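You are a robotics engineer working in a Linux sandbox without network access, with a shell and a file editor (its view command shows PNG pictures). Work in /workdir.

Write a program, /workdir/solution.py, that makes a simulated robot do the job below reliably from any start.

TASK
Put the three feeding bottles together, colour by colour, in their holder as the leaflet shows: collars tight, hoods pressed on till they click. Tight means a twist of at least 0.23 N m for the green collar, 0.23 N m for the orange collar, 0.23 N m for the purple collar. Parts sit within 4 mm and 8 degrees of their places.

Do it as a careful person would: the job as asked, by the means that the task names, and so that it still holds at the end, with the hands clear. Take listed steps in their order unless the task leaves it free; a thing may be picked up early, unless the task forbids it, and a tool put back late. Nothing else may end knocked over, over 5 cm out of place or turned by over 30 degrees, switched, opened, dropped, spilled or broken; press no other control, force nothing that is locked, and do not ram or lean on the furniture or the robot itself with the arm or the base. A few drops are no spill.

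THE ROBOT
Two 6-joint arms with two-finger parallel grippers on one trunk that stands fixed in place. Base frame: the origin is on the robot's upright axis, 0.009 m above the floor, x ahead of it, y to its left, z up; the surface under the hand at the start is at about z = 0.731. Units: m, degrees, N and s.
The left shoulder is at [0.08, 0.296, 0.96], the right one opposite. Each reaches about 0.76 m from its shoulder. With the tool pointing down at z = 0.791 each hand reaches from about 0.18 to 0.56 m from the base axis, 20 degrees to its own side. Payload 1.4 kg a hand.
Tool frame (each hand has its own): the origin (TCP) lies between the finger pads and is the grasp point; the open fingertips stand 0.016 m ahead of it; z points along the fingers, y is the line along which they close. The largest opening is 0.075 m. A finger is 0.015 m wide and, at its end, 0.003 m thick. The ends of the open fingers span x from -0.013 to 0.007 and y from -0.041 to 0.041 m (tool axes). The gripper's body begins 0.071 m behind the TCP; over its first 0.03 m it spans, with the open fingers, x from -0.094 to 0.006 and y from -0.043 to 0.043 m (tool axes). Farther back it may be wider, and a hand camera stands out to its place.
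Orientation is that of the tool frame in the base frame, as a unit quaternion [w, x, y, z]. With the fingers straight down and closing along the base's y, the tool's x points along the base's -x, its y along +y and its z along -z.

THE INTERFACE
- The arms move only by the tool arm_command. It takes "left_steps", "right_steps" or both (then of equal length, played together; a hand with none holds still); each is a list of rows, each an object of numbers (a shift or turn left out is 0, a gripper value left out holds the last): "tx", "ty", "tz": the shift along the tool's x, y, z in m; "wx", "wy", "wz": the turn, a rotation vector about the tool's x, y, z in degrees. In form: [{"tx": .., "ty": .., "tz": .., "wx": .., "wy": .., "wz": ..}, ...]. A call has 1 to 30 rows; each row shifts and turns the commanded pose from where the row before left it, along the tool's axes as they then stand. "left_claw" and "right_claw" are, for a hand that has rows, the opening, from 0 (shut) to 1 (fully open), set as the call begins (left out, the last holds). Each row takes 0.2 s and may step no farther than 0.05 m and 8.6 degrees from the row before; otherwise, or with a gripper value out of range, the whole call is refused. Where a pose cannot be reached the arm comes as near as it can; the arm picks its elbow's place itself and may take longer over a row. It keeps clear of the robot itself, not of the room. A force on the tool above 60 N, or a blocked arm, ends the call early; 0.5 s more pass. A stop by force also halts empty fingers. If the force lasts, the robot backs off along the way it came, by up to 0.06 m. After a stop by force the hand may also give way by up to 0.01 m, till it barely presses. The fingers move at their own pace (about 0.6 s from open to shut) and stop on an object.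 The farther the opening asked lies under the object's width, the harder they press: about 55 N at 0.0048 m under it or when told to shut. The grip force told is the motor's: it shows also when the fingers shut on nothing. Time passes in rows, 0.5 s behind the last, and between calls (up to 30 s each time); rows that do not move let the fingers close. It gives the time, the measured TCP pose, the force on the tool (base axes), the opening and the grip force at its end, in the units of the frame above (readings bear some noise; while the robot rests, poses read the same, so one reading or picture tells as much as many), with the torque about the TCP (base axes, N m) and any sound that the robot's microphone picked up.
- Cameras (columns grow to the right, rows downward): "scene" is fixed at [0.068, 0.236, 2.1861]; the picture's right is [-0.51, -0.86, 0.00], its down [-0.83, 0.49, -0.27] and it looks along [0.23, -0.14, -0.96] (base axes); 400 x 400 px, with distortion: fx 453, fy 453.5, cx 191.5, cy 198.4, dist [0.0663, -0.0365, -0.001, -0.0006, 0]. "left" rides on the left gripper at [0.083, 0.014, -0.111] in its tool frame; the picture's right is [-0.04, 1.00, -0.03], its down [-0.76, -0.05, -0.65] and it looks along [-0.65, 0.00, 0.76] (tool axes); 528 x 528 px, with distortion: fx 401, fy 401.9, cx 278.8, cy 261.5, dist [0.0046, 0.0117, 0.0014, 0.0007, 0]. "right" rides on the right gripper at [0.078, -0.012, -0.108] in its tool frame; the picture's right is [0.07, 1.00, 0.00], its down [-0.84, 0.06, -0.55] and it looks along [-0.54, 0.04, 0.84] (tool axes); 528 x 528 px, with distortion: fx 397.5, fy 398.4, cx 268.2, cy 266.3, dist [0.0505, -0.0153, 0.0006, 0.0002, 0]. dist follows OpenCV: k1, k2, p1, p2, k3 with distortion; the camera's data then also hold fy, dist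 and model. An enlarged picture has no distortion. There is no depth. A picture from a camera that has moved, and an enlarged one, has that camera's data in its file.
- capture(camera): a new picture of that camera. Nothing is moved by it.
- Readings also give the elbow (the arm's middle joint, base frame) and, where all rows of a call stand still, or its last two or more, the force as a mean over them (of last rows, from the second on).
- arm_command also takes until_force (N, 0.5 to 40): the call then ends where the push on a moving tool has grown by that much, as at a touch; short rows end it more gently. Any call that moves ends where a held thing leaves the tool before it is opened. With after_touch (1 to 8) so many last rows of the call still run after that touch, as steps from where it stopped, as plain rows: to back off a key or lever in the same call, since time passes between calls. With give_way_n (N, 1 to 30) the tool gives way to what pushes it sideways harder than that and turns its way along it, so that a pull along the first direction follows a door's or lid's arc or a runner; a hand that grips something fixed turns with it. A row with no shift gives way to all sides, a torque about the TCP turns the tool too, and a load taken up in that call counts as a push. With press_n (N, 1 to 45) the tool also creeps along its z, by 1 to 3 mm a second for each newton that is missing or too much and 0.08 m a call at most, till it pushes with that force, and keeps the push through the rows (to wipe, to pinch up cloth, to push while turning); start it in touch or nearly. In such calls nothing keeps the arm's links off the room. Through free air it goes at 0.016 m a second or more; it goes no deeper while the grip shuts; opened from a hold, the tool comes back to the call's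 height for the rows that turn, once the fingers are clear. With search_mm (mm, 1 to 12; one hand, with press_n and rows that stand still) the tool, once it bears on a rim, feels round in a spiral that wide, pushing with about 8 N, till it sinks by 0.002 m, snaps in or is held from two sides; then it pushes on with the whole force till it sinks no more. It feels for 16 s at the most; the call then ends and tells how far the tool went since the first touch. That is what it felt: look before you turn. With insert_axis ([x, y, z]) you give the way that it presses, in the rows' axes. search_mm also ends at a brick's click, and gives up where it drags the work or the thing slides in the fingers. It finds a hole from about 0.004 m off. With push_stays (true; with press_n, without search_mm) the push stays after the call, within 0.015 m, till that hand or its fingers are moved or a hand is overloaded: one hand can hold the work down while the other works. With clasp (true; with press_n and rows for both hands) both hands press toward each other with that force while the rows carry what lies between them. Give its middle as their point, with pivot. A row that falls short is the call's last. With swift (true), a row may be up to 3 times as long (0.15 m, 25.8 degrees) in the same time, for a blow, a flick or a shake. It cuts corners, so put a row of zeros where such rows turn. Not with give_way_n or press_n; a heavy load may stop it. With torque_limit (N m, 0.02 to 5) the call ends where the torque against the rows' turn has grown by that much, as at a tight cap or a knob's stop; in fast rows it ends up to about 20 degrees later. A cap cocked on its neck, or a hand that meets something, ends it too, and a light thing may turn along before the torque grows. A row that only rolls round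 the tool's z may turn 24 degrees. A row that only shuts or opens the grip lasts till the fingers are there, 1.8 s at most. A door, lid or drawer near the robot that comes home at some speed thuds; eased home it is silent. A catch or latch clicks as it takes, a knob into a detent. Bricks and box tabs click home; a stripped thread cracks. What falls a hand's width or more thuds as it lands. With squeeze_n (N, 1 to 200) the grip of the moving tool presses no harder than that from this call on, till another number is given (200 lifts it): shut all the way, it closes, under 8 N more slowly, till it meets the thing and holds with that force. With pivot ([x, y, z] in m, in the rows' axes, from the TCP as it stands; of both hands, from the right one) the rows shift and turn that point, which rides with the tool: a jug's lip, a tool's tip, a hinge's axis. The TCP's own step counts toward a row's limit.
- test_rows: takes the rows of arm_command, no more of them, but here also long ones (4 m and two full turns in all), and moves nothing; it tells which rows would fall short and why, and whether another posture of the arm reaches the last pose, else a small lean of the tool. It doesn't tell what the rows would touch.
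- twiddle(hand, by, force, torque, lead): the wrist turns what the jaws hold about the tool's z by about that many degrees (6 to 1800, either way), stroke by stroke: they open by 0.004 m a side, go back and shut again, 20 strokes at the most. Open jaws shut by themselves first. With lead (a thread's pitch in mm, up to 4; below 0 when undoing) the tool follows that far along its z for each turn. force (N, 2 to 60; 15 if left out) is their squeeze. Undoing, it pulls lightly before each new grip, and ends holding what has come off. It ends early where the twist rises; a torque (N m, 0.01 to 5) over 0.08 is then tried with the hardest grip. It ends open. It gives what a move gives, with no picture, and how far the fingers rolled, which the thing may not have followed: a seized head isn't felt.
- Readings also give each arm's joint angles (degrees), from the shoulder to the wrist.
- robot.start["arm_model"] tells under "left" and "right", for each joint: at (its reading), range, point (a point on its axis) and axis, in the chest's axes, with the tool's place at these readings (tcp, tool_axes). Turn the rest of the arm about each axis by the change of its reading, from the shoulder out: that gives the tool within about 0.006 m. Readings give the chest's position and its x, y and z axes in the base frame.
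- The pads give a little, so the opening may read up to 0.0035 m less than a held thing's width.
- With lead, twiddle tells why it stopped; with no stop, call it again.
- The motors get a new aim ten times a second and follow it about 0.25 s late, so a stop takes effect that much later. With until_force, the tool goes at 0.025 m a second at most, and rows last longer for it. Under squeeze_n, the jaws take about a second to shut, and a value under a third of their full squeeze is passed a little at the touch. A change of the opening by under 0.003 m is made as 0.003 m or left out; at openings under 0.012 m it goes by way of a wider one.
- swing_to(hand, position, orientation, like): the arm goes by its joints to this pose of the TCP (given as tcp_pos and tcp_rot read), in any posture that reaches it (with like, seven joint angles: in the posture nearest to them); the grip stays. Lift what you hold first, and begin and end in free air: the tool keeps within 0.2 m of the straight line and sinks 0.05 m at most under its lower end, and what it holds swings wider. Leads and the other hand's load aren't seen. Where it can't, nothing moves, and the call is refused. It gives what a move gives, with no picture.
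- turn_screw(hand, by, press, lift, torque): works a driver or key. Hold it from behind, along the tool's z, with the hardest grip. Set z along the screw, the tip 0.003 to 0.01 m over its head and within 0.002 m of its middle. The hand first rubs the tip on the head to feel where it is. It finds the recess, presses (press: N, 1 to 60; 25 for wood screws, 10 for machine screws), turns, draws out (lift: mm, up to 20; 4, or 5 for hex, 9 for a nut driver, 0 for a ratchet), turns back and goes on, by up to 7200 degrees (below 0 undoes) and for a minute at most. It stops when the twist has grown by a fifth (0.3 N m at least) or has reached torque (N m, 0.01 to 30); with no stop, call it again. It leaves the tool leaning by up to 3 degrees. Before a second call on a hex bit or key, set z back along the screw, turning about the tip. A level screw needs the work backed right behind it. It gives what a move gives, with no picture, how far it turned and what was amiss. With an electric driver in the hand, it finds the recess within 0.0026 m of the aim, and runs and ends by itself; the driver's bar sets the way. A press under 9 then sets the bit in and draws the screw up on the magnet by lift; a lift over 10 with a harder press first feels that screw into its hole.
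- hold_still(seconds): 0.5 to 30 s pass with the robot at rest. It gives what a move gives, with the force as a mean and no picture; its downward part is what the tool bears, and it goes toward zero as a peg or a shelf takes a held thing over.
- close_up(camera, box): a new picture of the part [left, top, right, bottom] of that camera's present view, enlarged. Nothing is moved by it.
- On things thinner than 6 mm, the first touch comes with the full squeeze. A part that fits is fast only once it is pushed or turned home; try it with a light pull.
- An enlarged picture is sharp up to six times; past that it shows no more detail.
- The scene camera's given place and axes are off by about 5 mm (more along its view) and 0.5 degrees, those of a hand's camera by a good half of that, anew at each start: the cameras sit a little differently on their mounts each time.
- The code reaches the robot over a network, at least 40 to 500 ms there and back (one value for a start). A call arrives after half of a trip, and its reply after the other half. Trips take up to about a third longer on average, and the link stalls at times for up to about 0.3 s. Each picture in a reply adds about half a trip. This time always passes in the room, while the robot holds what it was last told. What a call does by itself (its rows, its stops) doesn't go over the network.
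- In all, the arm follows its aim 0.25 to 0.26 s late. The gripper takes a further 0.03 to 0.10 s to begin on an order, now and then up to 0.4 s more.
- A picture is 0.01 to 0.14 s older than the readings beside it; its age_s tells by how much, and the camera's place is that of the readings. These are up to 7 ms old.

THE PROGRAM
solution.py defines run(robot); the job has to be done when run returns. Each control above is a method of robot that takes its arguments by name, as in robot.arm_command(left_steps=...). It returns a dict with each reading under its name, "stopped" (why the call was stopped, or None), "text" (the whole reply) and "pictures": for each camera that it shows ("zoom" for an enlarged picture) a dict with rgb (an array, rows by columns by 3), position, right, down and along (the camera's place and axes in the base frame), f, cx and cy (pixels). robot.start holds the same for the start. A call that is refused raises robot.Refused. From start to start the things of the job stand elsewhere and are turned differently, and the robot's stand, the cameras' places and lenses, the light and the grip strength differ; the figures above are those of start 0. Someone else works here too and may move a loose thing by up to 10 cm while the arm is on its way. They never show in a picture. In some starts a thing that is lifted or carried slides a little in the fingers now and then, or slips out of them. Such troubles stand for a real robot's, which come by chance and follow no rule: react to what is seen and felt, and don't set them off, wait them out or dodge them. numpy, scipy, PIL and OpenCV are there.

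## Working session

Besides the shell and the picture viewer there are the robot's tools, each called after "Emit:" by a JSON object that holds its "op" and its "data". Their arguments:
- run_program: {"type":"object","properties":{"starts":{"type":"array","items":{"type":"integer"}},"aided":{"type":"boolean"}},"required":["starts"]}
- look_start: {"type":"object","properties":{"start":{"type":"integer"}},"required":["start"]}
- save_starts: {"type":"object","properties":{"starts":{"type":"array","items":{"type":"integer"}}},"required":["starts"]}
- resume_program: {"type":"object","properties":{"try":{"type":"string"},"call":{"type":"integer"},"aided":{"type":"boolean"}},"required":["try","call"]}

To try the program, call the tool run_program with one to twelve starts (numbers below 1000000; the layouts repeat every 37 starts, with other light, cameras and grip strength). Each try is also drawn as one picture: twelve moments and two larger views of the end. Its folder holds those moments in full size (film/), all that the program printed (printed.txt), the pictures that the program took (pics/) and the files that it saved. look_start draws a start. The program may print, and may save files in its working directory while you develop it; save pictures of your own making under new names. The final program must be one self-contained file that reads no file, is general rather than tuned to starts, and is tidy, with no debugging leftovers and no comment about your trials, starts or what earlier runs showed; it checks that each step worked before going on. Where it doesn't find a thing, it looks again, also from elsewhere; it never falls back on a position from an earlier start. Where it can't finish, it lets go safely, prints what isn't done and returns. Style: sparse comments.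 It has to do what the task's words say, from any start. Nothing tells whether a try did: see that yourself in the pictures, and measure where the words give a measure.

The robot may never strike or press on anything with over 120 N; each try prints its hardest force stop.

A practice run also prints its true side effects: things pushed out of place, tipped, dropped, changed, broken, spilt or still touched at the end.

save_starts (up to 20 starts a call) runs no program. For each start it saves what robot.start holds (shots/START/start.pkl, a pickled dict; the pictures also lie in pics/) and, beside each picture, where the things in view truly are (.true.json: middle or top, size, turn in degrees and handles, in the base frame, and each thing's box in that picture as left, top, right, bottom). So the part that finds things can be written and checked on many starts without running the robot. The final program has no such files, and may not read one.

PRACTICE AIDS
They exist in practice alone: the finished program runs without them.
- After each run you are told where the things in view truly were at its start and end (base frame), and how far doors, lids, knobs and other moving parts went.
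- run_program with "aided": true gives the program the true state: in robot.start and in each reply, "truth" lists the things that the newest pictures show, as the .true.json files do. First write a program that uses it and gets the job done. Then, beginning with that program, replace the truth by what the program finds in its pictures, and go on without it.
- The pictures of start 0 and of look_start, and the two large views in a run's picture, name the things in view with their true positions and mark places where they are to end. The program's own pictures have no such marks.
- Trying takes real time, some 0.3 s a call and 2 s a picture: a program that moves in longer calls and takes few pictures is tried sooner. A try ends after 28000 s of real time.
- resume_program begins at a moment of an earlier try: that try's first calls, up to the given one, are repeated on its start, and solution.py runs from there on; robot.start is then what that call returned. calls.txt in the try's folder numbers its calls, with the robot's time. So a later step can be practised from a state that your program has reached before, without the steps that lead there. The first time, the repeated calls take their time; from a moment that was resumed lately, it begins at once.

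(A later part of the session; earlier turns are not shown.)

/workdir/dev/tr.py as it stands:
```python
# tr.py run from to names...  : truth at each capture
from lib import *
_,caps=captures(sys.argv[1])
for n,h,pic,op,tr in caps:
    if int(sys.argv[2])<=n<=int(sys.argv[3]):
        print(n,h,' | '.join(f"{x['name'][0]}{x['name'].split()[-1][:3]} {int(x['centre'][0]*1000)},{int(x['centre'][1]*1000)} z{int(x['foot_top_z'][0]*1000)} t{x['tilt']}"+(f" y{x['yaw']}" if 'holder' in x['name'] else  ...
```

View /workdir/tmp/a.png

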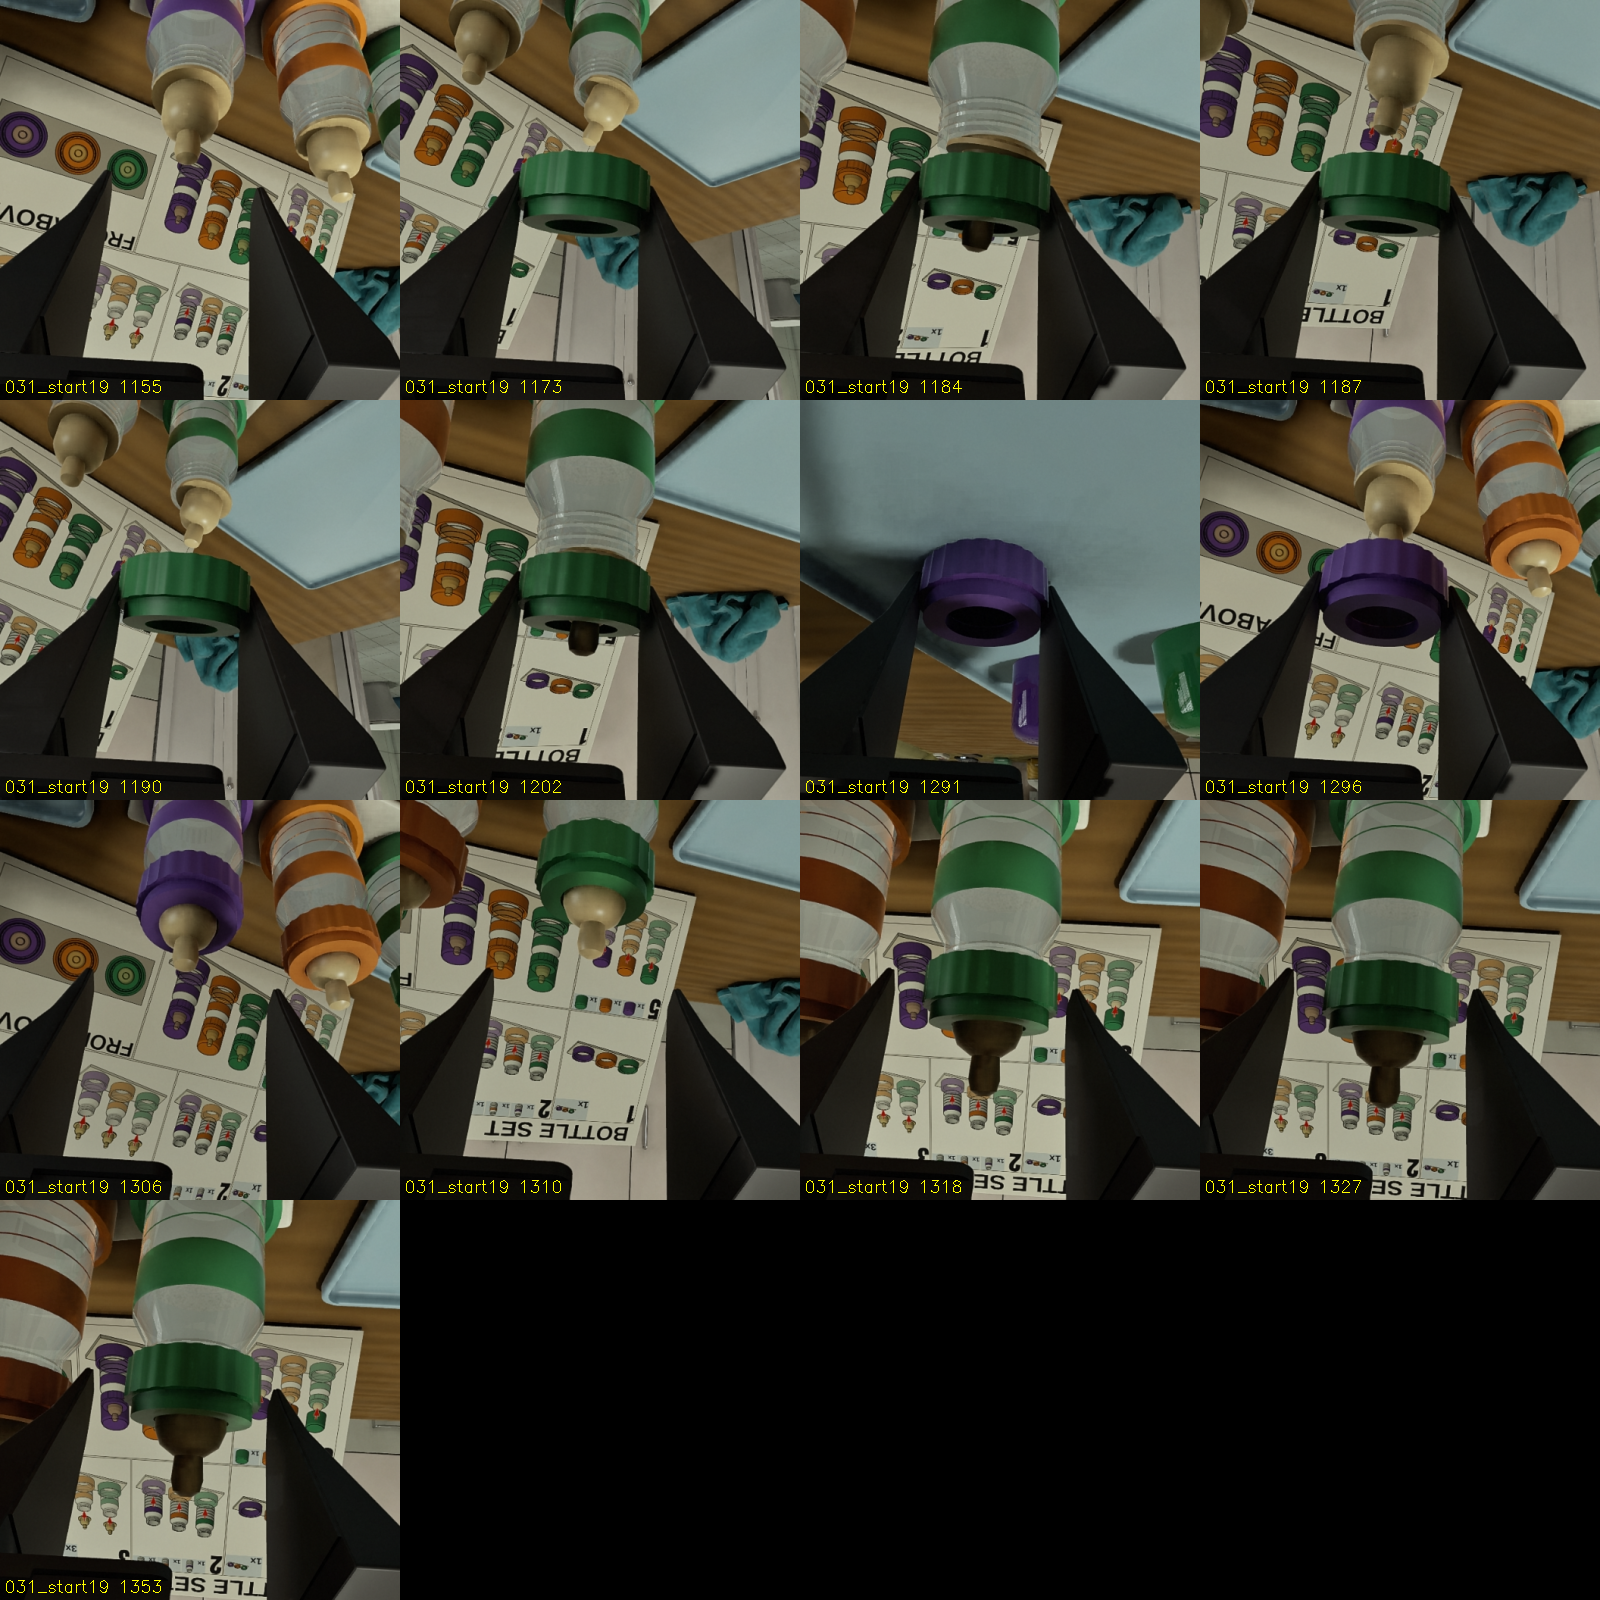

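```bash
cd /workdir; ./L 031_start19 | grep -E "misfit nipple|TROUBLE|examined|stand up|tip up" | cut -c1-170 | head -40; python3 dev/tr.py 031_start19 1035 1060 nipple; echo; W=200 ./T 031_start20 821 941 | grep -v view | head -50; cat runs/*/log.txt | grep "fall short" | sed 's/.*fall short//; s/[-0-9.]\+/N/g; s/\(N, \)*N/N/g' | sort | uniq -c | sort -rn | head -12 | cut -c1-260
```

```text
[317 746.7] TROUBLE the nipple doesnt go down into its place
[359 844.6] TROUBLE the left arm was stopped (stopped in row 2 (left hand): the held thing left the tool; the commanded pose is now the measured one)
[497 1172.7] TROUBLE the nipple doesnt go down into its place
[627 1479.6] TROUBLE the nipple doesnt go down into its place
[669 1568.4] TROUBLE the nipple isnt where it was
[691 1600.3] examined nipple [0.464 0.114 0.739] [0. 0. 1.] [np.float64(0.34695531062951634), np.float64(0.33844768526111146)] 0.4696
[790 1841.5] TROUBLE the nipple doesnt go down into its place
[927 2158.7] TROUBLE the nipple doesnt go down into its place
[969 2247.2] TROUBLE the nipple isnt where it was
[991 2279.1] examined nipple [0.429 0.143 0.739] [0. 0. 1.] [np.float64(0.38398179028707435), np.float64(0.3190481092130473)] 0.713
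[1042 2406.2] misfit nipple 0.3749 0.9691 [-0.4 1.74 1.69] [1.15 0.29 -0.]
[1042 2406.2] TROUBLE the nipple doesnt seem to sit right
[1049 2416.9] misfit nipple 0.3856 0.7732 [0.5 0.4 10.4] [-0.074 0.472 0.]
[1052 2419.8] misfit nipple 0.287 0.9072 [0.014 -0.684 -0.366] [-1.06 1.54 0.]
[1055 2423.9] misfit nipple 0.5285 0.764 [1.2 1. 6.7] [2.75 0.07 -0.]
[1076 2468.5] TROUBLE the nipple slipped out of the right hand
[1084 2485.2] misfit nipple 0.74 1.0 [0.1 0.6 -7.8] [-1.18 0.81 0.]
[1132 2595.3] misfit nipple 0.9165 1.0 [-0.174 -0.033 0.173] [0.113 -0.667 0.]
[1155 2651.6] misfit nipple 0.8366 1.0 [-0.1 0.177 0.771] [-0.015 -0.648 0.]
[1204 2785.2] TROUBLE the green collar doesnt go down into its place
[1211 2799.0] misfit nipple 0.8167 0.9703 [0.43 1.83 -1.25] [6.6 -3.9 0.]
[1214 2802.6] misfit nipple 0.9725 0.9794 [0.52 1.94 -0.56] [8.9 -1.6 0.]
[1217 2806.7] misfit nipple 0.6432 0.9118 [0.93 1.75 -0.29] [1.66 -2.87 0.]
[1220 2811.5] misfit nipple 0.9048 0.87 [-0.228 0.003 0.624] [0.083 -0.072 0.]
[1223 2814.5] misfit nipple 0.9491 0.783 [0.3 0.8 9.] [1.74 1.73 -0.]
[1318 3075.8] misfit nipple 0.7744 0.25 [1.26 -0.99 1.44] [0.026 -0.035 0.]
[1327 3097.7] misfit nipple 0.6977 0.3 [2.3 -1.11 0.27] [0.226 -0.041 0.]
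[1337 3122.8] misfit nipple 0.201 0.29 [0.95 0.64 1.62] [0.754 -0.23 0.]
[1345 3141.5] misfit nipple 0.1592 0.52 [-1.43 3.31 -1.89] [-1.5 0.76 0.]
[1353 3160.4] misfit nipple 0.1952 0.48 [-0.57 2.63 -1.05] [-1.26 0.44 0.]
[1355 3165.2] TROUBLE the right arm was stopped (out of reach)
1042 right snip 399,-131 z730 t0 | snip 462,-105 z730 t0 | snip 595,-25 z836 t25
1049 right snip 399,-131 z730 t0 | snip 462,-105 z730 t0 | snip 595,-25 z836 t25
1052 right snip 399,-131 z730 t0 | snip 462,-105 z730 t0 | snip 595,-25 z836 t25
1055 right snip 399,-131 z730 t0 | snip 462,-105 z730 t0 | snip 595,-25 z836 t25
1058 right snip 399,-131 z730 t0 | snip 462,-105 z730 t0 | snip 595,-25 z836 t25

[821 2016.5] recapture orange hood 0.4512 [2.6 1.03 0.]
[821 2016.5] misfit orange hood 0.3157 0.7477 [1.36 0.65 -3.95] [-0.02 -0.099 0.]
[821 2016.5] TROUBLE the orange hood doesnt seem to sit right
[821 2016.5] CHECKPOINT trouble
[826 2025.4] misfit green hood 0.8598 1.0 [0.214 -0.486 -0.325] [0.012 0.944 -0.]
[829 2028.5] misfit orange hood 0.4526 1.0 [-1. -0.02 -2.16] [2.06 -0.02 0.]
[832 2032.6] misfit orange hood 0.3242 1.0 [-1.77 3.69 0.69] [0.008 0.339 -0.]
[835 2038.6] misfit orange hood 0.3368 1.0 [0.8 1.6 -7.1] [-0.286 0.114 0.]
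[838 2043.7] misfit purple closed bottle 0.9255 0.8824 [-0.047 0.063 0.363] [-0.062 -0.137 0.]
[841 2048.8] examine orange hood 0.9283 1.0 [0.532 0.218 0.85] [0.389 -0.189 0.902]
[844 2057.1] examine orange hood 0.9533 1.0 [0.535 0.216 0.847] [0.309 -0.185 0.933]
[844 2057.1] examined orange hood [0.534 0.216 0.847] [0.349 -0.187 0.918] [np.float64(0.7573195541894792), np.float64(0.37655568309142984)] 106.0212
[844 2057.1] T hood [0.505, 0.292] z0.845 yaw-132.0 tilt0 hood [0.539, 0.211] z0.831 yaw106.0 tilt25 hood [0.579, 0.022] z0.74 yaw-15.0 tilt0 
[844 2057.1] stand up orange hood [0.349 -0.187 0.918] left 15 -28 40.4879
[844 2057.1] hover left orange hood [0.543 0.212 0.87] 4.6067 [-10.3 49.1 57.3 61.1 -7.2 -27.7]
[853 2082.8] shut 0.0473 gap 0.006 F [2. -0.3 1.1] M [-0.01 0.03 -0.01] open 47.6 31.2
[854 2082.8] T hood [0.54, 0.211] z0.834 yaw104.0 tilt26 
[855 2086.8] tip up 1.2219 1.2219
[855 2086.8] hover left orange hood [0.399 0.188 0.737] 0.0 [-18.4 22.8 144.3 -25. -0.2 -0.2]
[861 2104.7] stoop [4.7 -2.4 8.5] [0.03 0.92 -0.38 -0.07 -0.01 -0.16] [-1. -0.4 0.]
[862 2106.5] stoop [-0.714 -0.28 -0.686] [-0.02 0.88 -0.45 0.1 0.02 -0.08] [-1. 0.2 1.4]
[868 2116.6] hunt orange hood 1 orange [(0.85, array([0.398, 0.189, 0.74]))]
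[871 2121.0] examine orange hood 0.8555 1.0 [0.399 0.188 0.777] [-0.004 0.016 -1.]
[874 2129.1] examine orange hood 0.8909 1.0 [0.395 0.187 0.776] [0.099 0.023 -0.995]
[874 2129.1] examined orange hood [0.398 0.187 0.775] [0.047 0.02 -0.999] [np.float64(0.8563801125745771), np.float64(0.525272428296596)] 33.5106
[874 2129.1] T hood [0.505, 0.292] z0.845 yaw-132.0 tilt0 hood [0.394, 0.188] z0.736 yaw127.0 tilt0 hood [0.579, 0.022] z0.74 yaw-15.0 tilt0 
[874 2129.1] stand up orange hood [0.047 0.02 -0.999] left 39 -48 141.9122
[874 2129.1] hover left orange hood [0.399 0.188 0.75] 1.9391 [-8.2 28.9 132.4 -3.3 -32.7 -51.9]
[883 2155.7] shut 0.0475 gap 0.002 F [0.5 -0.2 -0.3] M [0.01 0. -0.01] open 47.6 31.0
[884 2155.7] T hood [0.395, 0.188] z0.736 yaw127.0 tilt0 
[885 2159.7] tip up 108.5723 104.9484
[885 2159.7] hover left orange hood [0.399 0.188 0.737] 12.0797 [-37.2 58. 83.4 61.8 28.8 -51.]
[892 2180.7] stoop [5.4 -5.7 10.5] [0.02 1.3 -0.39 0.28 0.37 -0.07] [-1.1 1. 0.3]
[893 2182.7] stoop [-0.773 -0.963 -0.391] [0.07 1.41 -0.61 0.39 0.27 -0.05] [-1.2 2. 0.8]
[899 2193.7] hunt orange hood 1 orange [(0.61, array([0.387, 0.174, 0.747]))]
[902 2198.3] examine orange hood 0.6789 1.0 [0.395 0.194 0.757] [-0.085 -0.701 0.708]
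[905 2206.3] examine orange hood 0.9375 1.0 [0.4 0.199 0.752] [-0.05 -0.999 0.015]
[905 2206.3] examined orange hood [0.396 0.195 0.755] [-0.073 -0.918 0.391] [np.float64(6.86892884819827), np.float64(3.3980835820176907)] 13.4554
[905 2206.3] T hood [0.505, 0.292] z0.845 yaw-132.0 tilt0 hood [0.39, 0.173] z0.728 yaw178.0 tilt90 hood [0.579, 0.022] z0.74 yaw-15.0 tilt0 
[905 2206.3] hunt orange hood 1 None []
[905 2206.3] hunt orange hood 13 orange [(0.85, array([0.395, 0.195, 0.761])), (0.77, array([0.397, 0.151, 0.749])), (0.69, array([0.414, 0.172, 0.765])), (0.75, array([0.375, 0.174, 0.751]))]
[908 2217.0] examine orange hood 0.9142 1.0 [0.395 0.197 0.763] [-0.041 -0.998 0.052]
[911 2225.0] examine orange hood 0.886 1.0 [0.398 0.198 0.755] [-0.041 -0.999 -0.011]
[911 2225.0] examined orange hood [0.395 0.196 0.762] [-0.041 -0.999 0.02] [np.float64(0.4650769016549276), np.float64(1.2642036529491814)] 20.9347
[911 2225.0] T hood [0.505, 0.292] z0.845 yaw-132.0 tilt0 hood [0.39, 0.173] z0.728 yaw178.0 tilt90 hood [0.579, 0.022] z0.74 yaw-15.0 tilt0 
[911 2225.0] stand up orange hood [-0.041 -0.999 0.02] right 45 32 45.9268
[911 2225.0] hover right orange hood [0.394 0.172 0.763] 4.1664 [49.5 56.6 78.6 6.8 25.3 28.2]
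[924 2262.9] shut 0.0475 gap 0.006 F [-0.6 -0.8 -0.4] M [0.05 -0.04 0.] open 48.1 31.8
[925 2262.9] T hood [0.389, 0.173] z0.727 yaw178.0 tilt90 
[926 2266.9] tip up inf 37.0474
     65 : row N (row N: the arm would meet the robot's body; short by N m and N degrees; no clear posture reaches the last pose from here; it does with the tool turned by [N] degrees about the base axes)"]
```

```bash
cd /workdir; wc -l src/*; cat build.sh; cat src/a_geometry.py
```

```text
  127 src/a_geometry.py
  321 src/b_vision.py
  308 src/c_world.py
  204 src/d_arm.py
  300 src/e_look.py
  551 src/f_job.py
 1811 total
#!/bin/bash
# ./build.sh final | dev [experiment.py]
cd /workdir
if [ "$1" = final ]; then cat src/*.py | grep -v '#DEV' > solution.py
else cat src/*.py dev/hooks.py $2 > solution.py; fi
python3 -m py_compile solution.py
"""Assembles three feeding bottles in their holder: bottles, nipples, collars, hoods."""
import copy
from collections import namedtuple
from contextlib import suppress

import cv2
import numpy as np
from scipy.ndimage import gaussian_filter1d, uniform_filter1d
from scipy.spatial.transform import Rotation

DEG = np.pi / 180
UP = np.array([0.0, 0.0, 1.0])
COLOURS = ("green", "orange", "purple")
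KINDS = ("bottle", "nipple", "collar", "hood")
CLOSED = "closed bottle"


class Trouble(Exception):
    """A step did not work."""


# ---------------------------------------------------------------- geometry

def unit(v):
    return v / np.maximum(np.linalg.norm(v, axis=-1, keepdims=True), 1e-12)


def rot(v):
    return cv2.Rodrigues(np.asarray(v, float))[0]


def rotvec(R):
    return Rotation.from_matrix(R).as_rotvec()


def pose(p=(0, 0, 0), R=np.eye(3)):
    T = np.eye(4)
    T[:3, :3], T[:3, 3] = R, p
    return T


def inv(T):
    return pose(-T[:3, :3].T @ T[:3, 3], T[:3, :3].T)


def apply(T, X):
    return np.asarray(X) @ T[:3, :3].T + T[:3, 3]


def turned(T, w, about):
    """T turned by the rotation vector w about a point."""
    return pose(about - rot(w) @ about, rot(w)) @ T


def swing(a, b):
    """The shortest rotation vector that takes direction a to b."""
    c = np.cross(a, b)
    n = np.linalg.norm(c)
    if n < 1e-9:
        return np.zeros(3) if a @ b > 0 else np.pi * unit(np.cross(a, [1, 0.3, 0]))
    return c / n * np.arctan2(n, a @ b)


def flat(a, b):
    return np.hypot(a[0] - b[0], a[1] - b[1])


# ---------------------------------------------------------------- kinematics

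FLIP = np.diag([-1.0, 1.0, -1.0])
LINKS = np.array([[0, 0, 0], [0.02, 0, 0], [0, 0, 0.264], [0.245, 0, 0.06], [0, 0, -0.074], [0, 0, 0]])
AXES = np.eye(3)[[2, 1, 1, 1, 0, 2]]
ZERO = np.array([0, 0, 90, 90, 0, 0]) * DEG
TOOL = pose([-0.044, 0, -0.1663], FLIP)
LOW = np.array([-120, -60, 35, -85, -85, -115]) * DEG
HIGH = np.array([120, 110, 160, 86, 85, 115]) * DEG


def chain(base, q):
    """The tool pose, and a point and the direction of each joint's axis."""
    T, points, axes = pose(base), [], []
    for link, axis, angle in zip(LINKS, AXES, q - ZERO):
        T = T @ pose(link, rot(axis * angle))
        points.append(T[:3, 3])
        axes.append(T[:3, :3] @ axis)
    return T @ TOOL, np.array(points), np.array(axes)


def inverse(base, T):
    """Joint angles for one or many tool poses."""
    W = T @ inv(TOOL)
    x, y, z = np.moveaxis(W[..., :3, 3] - base, -1, 0)
    yaw = np.arctan2(y, x)
    c, s = np.cos(yaw)[..., None], np.sin(yaw)[..., None]
    out, side = c * W[..., 0, :3] + s * W[..., 1, :3], c * W[..., 1, :3] - s * W[..., 0, :3]
    pitch = np.arctan2(out[..., 2], W[..., 2, 2])
    r = np.hypot(x, y) - LINKS[1, 0] - LINKS[4, 2] * np.sin(pitch)
    z = z - LINKS[4, 2] * np.cos(pitch)
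    a, b = LINKS[2, 2], np.linalg.norm(LINKS[3])
    bend = np.arccos(np.clip((r * r + z * z - a * a - b * b) / (2 * a * b), -1, 1))
    shoulder = np.arctan2(r, z) - np.arctan2(b * np.sin(bend), a + b * np.cos(bend))
    elbow = bend + np.arctan2(LINKS[3, 2], LINKS[3, 0])
    return np.stack([yaw, shoulder, elbow, pitch + np.pi - shoulder - elbow,
                     -np.arcsin(np.clip(side[..., 2], -1, 1)), np.arctan2(side[..., 0], side[..., 1])], -1)


def slack(q):
    return np.minimum(q - LOW, HIGH - q).min(-1)


def jacobian(base, q):
    T, points, axes = chain(base, q)
    return np.vstack([np.cross(axes, T[:3, 3] - points).T, axes.T])


def gravity_torque(base, q):
    T, points, axes = chain(base, q)
    centres = np.vstack([(points[:-1] + points[1:]) / 2, apply(T, [-0.035, 0, -0.095])])
    weights = np.triu(np.ones((6, 6))) * [0, 12, 9, 4.5, 4, 6]
    return -np.cross(axes, weights @ centres - weights.sum(1)[:, None] * points)[:, 2]


def attitude(heading, tilt, roll=0.0):
    """Fingers down, leaning forward by tilt toward the heading; they close level if roll is 0."""
    return rot(UP * heading) @ rot([0, -tilt, 0]) @ FLIP @ rot(UP * roll)
```

```bash
cd /workdir; cat src/d_arm.py
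```

```text
# ---------------------------------------------------------------- moving an arm

OPEN = 0.075
PAD = np.array([0.0, 0.0, 0.008])
STIFFNESS = np.array([80.0, 80, 80, 10, 10, 10])
SHAKE = np.array([0.7, 0.75, -1.2, 1.1, -1.1, -1.1]) * DEG
FADE = np.linspace(2.7, 1.4, 9)


class Arm:
    """Drives one arm along joint paths and keeps track of where it is aimed."""

    def __init__(self, robot, name):
        self.robot, self.name, self.side = robot, name, 1 if name == "left" else -1
        start = robot.start
        points = start["arm_model"][name]["point"]
        self.base = np.r_[points[0][:2], points[1][2]] + start["chest position"]
        self.note(start)
        self.cal = Calibration(self.base, inv(self.tcp(self.read)) @ camera_pose(start["pictures"][name]))
        self.aim, self.sent = self.read, self.tcp(self.read)
        self.droop, self.play = np.array([0, 0.1, 0.1, 0.1, 0, 0]) * DEG, np.zeros(6)
        self.load, self.clicked = None, False

    def tcp(self, q):
        return chain(self.base, q)[0]

    def note(self, reply):
        w, x, y, z = reply[self.name + "_tcp_rot"]
        self.read = inverse(self.base, pose(reply[self.name + "_tcp_pos"], Rotation.from_quat([x, y, z, w]).as_matrix()))
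        self.opening = reply[self.name + "_gripper_width"]
        self.force, self.moment = np.array(reply[self.name + "_force"]), np.array(reply[self.name + "_moment"])
        self.reply = reply
        return reply

    @property
    def tool(self):
        return self.cal.tool(self.read + self.play)

    def aim_for(self, T, force=np.zeros(3), at=np.zeros(3)):
        """The joint aim at which the soft arm truly has the pose T while it exerts a force at a point."""
        q = self.cal.joints(T) - self.play
        wrench = np.r_[force, np.cross(at - T[:3, 3], force)]
        return q - self.droop + jacobian(self.base, q + self.cal.offsets(q)).T @ wrench / STIFFNESS

    def pressing(self, T, force):
        """The aim for pressing down with the pads at T: as hard as asked, or as the soft joints allow."""
        at = T[:3, 3]
        lever = (at - chain(self.base, self.cal.joints(T))[1][3]) * [1, 1, 0]
        way = unit(lever) * np.clip(3 * (np.linalg.norm(lever) - 0.04), 0, 0.14) - UP
        give = np.linalg.norm((self.tcp(self.aim_for(T, force * way, at)) - self.tcp(self.aim_for(T)))[:3, 3])
        return self.aim_for(T, force * way * min(1, 0.21 / give), apply(T, PAD))

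    def ramp(self, q, rows):
        return [self.aim + (q - self.aim) * (i + 1) / rows for i in range(rows)]

    def rows(self, path):
        """Rows for a path, rounded as the robot takes them, and the pose that they end in."""
        T, steps = self.sent, []
        for q in path:
            D = inv(T) @ self.tcp(q)
            steps.append(np.r_[D[:3, 3].round(4), (rotvec(D[:3, :3]) / DEG).round(2)])
            T = T @ pose(steps[-1][:3], rot(steps[-1][3:] * DEG))
        long = (np.linalg.norm(np.reshape(steps, (-1, 2, 3)), axis=2) > [0.049, 8.5]).any()
        rows = [dict(zip(("tx", "ty", "tz", "wx", "wy", "wz"), map(float, s))) for s in steps]
        return {self.name + "_steps": rows}, {"swift": True} if long else {}, T

    def allowed(self, path):
        picks = np.unique(np.linspace(0, len(path) - 1, 30).round().astype(int))
        return "fall short" not in self.robot.test_rows(**self.rows([path[i] for i in picks])[0])["text"]

    def follow(self, path, opening=None, **options):
        if opening is not None:
            options[self.name + "_claw"] = float(np.clip(opening / OPEN, 0, 1))
        for i in range(0, len(path), 30):
            rows, pace, end = self.rows(path[i:i + 30])
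            try:
                reply = self.note(self.robot.arm_command(**rows, **pace, **options))
            except self.robot.Refused as refusal:
                raise Trouble(f"a move was refused ({refusal})") from None
            self.aim, self.sent = path[i:i + 30][-1], end
            sounds = " ".join(line for line in reply["text"].split("\n") if line.startswith("heard"))
            self.clicked |= "snap" in sounds or "click" in sounds
            if reply["stopped"] or "out of reach" in reply["text"]:
                self.anchor()
                if self.load and "left the tool" in reply["text"]:
                    raise Trouble(f"the {self.load.thing} slipped out of the {self.name} hand")
                raise Trouble(f"the {self.name} arm was stopped ({reply['stopped'] or 'out of reach'})")
        return reply

    def anchor(self):
        """Makes the aim known again by setting it to where the arm is."""
        self.aim, self.sent = self.read, self.tcp(self.read)
        x, y, z, w = Rotation.from_matrix(self.sent[:3, :3]).as_quat()
        with suppress(self.robot.Refused):
            self.note(self.robot.swing_to(hand=self.name, position=self.sent[:3, 3].tolist(), orientation=[w, x, y, z]))

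    def eased(self, a, b, pace=1.0):
        """A joint path from a to b that starts and ends gently."""
        twist = jacobian(self.base, (a + b) / 2) @ (b - a)
        need = max(np.linalg.norm(twist[:3]) / 0.03, np.linalg.norm(twist[3:]) / (5.3 * DEG), np.abs(b - a).max() / (8 * DEG))
        n = int(need / pace) + 2
        return [a + (b - a) * (1 - np.cos(np.pi * i / n)) / 2 for i in range(1, n + 1)]

    def travel(self, path, **options):
        self.play = self.play * np.exp(-(np.linalg.norm(path[-1] - self.aim) / (60 * DEG)) ** 2)
        self.follow(path, **options)

    def shaken(self, path):
        """Wiggles each joint along the path and fades out at its end, so that friction doesn't hold it aside."""
        size = SHAKE + np.eye(6)[1] * abs(gravity_torque(self.base, path[-1])[1]) * 0.09 * DEG
        sizes = np.r_[[2.5] * len(path), FADE, 0]
        return [q + size * k * (-1) ** i for i, (q, k) in enumerate(zip(path + path[-1:] * 10, sizes))]

    def glide(self, T, step=0.004, **options):
        """Goes straight and exactly to the true pose T."""
        A = self.cal.tool(self.aim + self.droop + self.play)
        way, w = T[:3, 3] - A[:3, 3], rotvec(T[:3, :3] @ A[:3, :3].T)
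        n = min(int(max(np.linalg.norm(way) / step, np.linalg.norm(w) / (2 * DEG))) + 1, 20)
        self.follow(self.shaken([self.aim_for(pose(A[:3, 3] + way * i / n, rot(w * i / n) @ A[:3, :3]))
                                 for i in range(1, n + 1)]), **options)

    def settle(self, T, tolerance=0.0012, tries=6, point=PAD, weights=np.diag([1, 1, 0.5])):
        """Comes to rest at T in free air, and learns how far the joints droop."""
        for i in range(tries):
            if np.linalg.norm(weights @ (apply(self.tool, point) - apply(T, point))) < tolerance * (0.85 + 0.15 * i):
                break
            self.glide(T)
            self.droop = np.clip(0.7 * self.droop + 0.3 * (self.read - self.aim), -0.4 * DEG, 0.5 * DEG)
            log('settle', weights @ (apply(self.tool, point) - apply(T, point)) * 1000, (self.read - self.aim) / DEG)  #DEV

    def stoop(self, T, point, height):
        """Comes lightly down on T by the shoulder alone, while friction holds the other joints where they settled.

        Gives how far a point in the tool frame stays above its goal."""
        q, shoulder, goal = self.cal.joints(T), np.eye(6)[1] * DEG, apply(T, point)
        way = apply(self.cal.tool(q - shoulder), point) - apply(self.cal.tool(q), point)
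        above = self.cal.tool(q - shoulder * height / way[2])
        self.glide(above)
        self.settle(above, 0.001, 7, point, np.eye(3) - np.outer(way / way[2] - 0.15 * UP, UP))
        for beyond in (-0.002, 0.0005, 0.001):
            left = apply(self.tool, point)[2] - goal[2]
            if left < 0.001:
                break
            path = self.ramp(self.aim + shoulder * (left + beyond) / way[2], int(left / 0.003) + 2)
            self.follow(path + path[-1:])
            log('stoop', (apply(self.tool, point) - goal) * 1000, (self.aim - self.read) / DEG, self.force)  #DEV
        return apply(self.tool, point)[2] - goal[2]

    def relax(self):
        self.follow(self.ramp(self.read - self.droop, 3))

    def jaws(self, opening, squeeze=200):
        self.follow([self.aim] * 2, opening, squeeze_n=squeeze)


# ---------------------------------------------------------------- keeping clear

FINGER_BALLS = np.array([(4, 13, 3), (-4, 13, 3), (4, 0, 6), (-15, 0, 6), (2, -18, 11), (-15, -18, 11),
                         (-33, -18, 11), (0, -36, 17), (-25, -36, 17), (-50, -36, 15), (-3, -55, 23),
                         (-30, -55, 23), (-58, -55, 23), (-85, -58, 22)]) / 1000
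BODY_BALLS = np.array([(x, y, -85, 21) for x in (-10, -44, -78) for y in (-32, 0, 32)]
                      + [(-44, 0, -120, 36), (-44, 0, -166, 45), (15, 0, -118, 12), (38, 0, -118, 14),
                         (60, 0, -118, 16), (88, 0, -115, 28)]) / 1000


def hand_balls(opening):
    x, z, thick = FINGER_BALLS.T
    return np.vstack([np.c_[x, side * (opening + thick) / 2, z, thick / 2] for side in (1, -1)] + [BODY_BALLS])


def arm_balls(base, q):
    """Balls round the forearm and wrist for one or many postures."""
    yaw, upper, fore, wrist = np.moveaxis(np.cumsum((q - ZERO)[..., :4] * [0, 1, 1, 1], -1) + q[..., :1] * [1, 0, 0, 0], -1, 0)

    def link(x, z, pitch):
        r = x * np.cos(pitch) + z * np.sin(pitch)
        return np.stack([r * np.cos(yaw), r * np.sin(yaw), z * np.cos(pitch) - x * np.sin(pitch), 0 * r], -1)

    elbow = np.r_[base, 0.045] + link(LINKS[1, 0], 0, 0 * yaw) + link(0, LINKS[2, 2], upper)
    reach = link(LINKS[3, 0], LINKS[3, 2], fore)
    return np.stack([elbow + reach * k / 4 for k in range(5)] + [elbow + reach + link(0.06, -0.074, wrist)], -2)


def box_gap(X, low, high):
    d = np.maximum(low - X, X - high)
    return np.linalg.norm(np.maximum(d, 0), axis=-1) + np.minimum(d.max(-1), 0)


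def gaps(world, balls, ignore=()):
    """How far each ball (x, y, z, radius) is from the things, the leaflet and the beam under the shoulders."""
    X, s, floor = balls[..., :3], world.scale, world.height(TRAY)
    gap = box_gap(X, [-0.2, -0.52, 0.83], [0.15, 0.52, 0.9])
    for t in world.things:
        if t not in ignore:
            x = apply(inv(t.T), X)
            rz = np.stack([np.hypot(x[..., 0], x[..., 1]), x[..., 2]], -1)
            gap = np.minimum(gap, box_gap(rz, [-1, 0], [t.shape.radius * s, t.shape.height * s]))
    if world.bench is not None:
        ahead, aside, up = np.moveaxis(apply(inv(world.bench), X), -1, 0)
        gap = np.minimum(gap, np.max([(0.13 + 0.5 * up - ahead) * 0.9, np.abs(aside) - 0.25, up - 0.28], 0))
    rim = np.where(balls[..., 3] > 0.006, 0.012, -0.008)
    return np.minimum(gap, X[..., 2] - floor - rim) - balls[..., 3]
```

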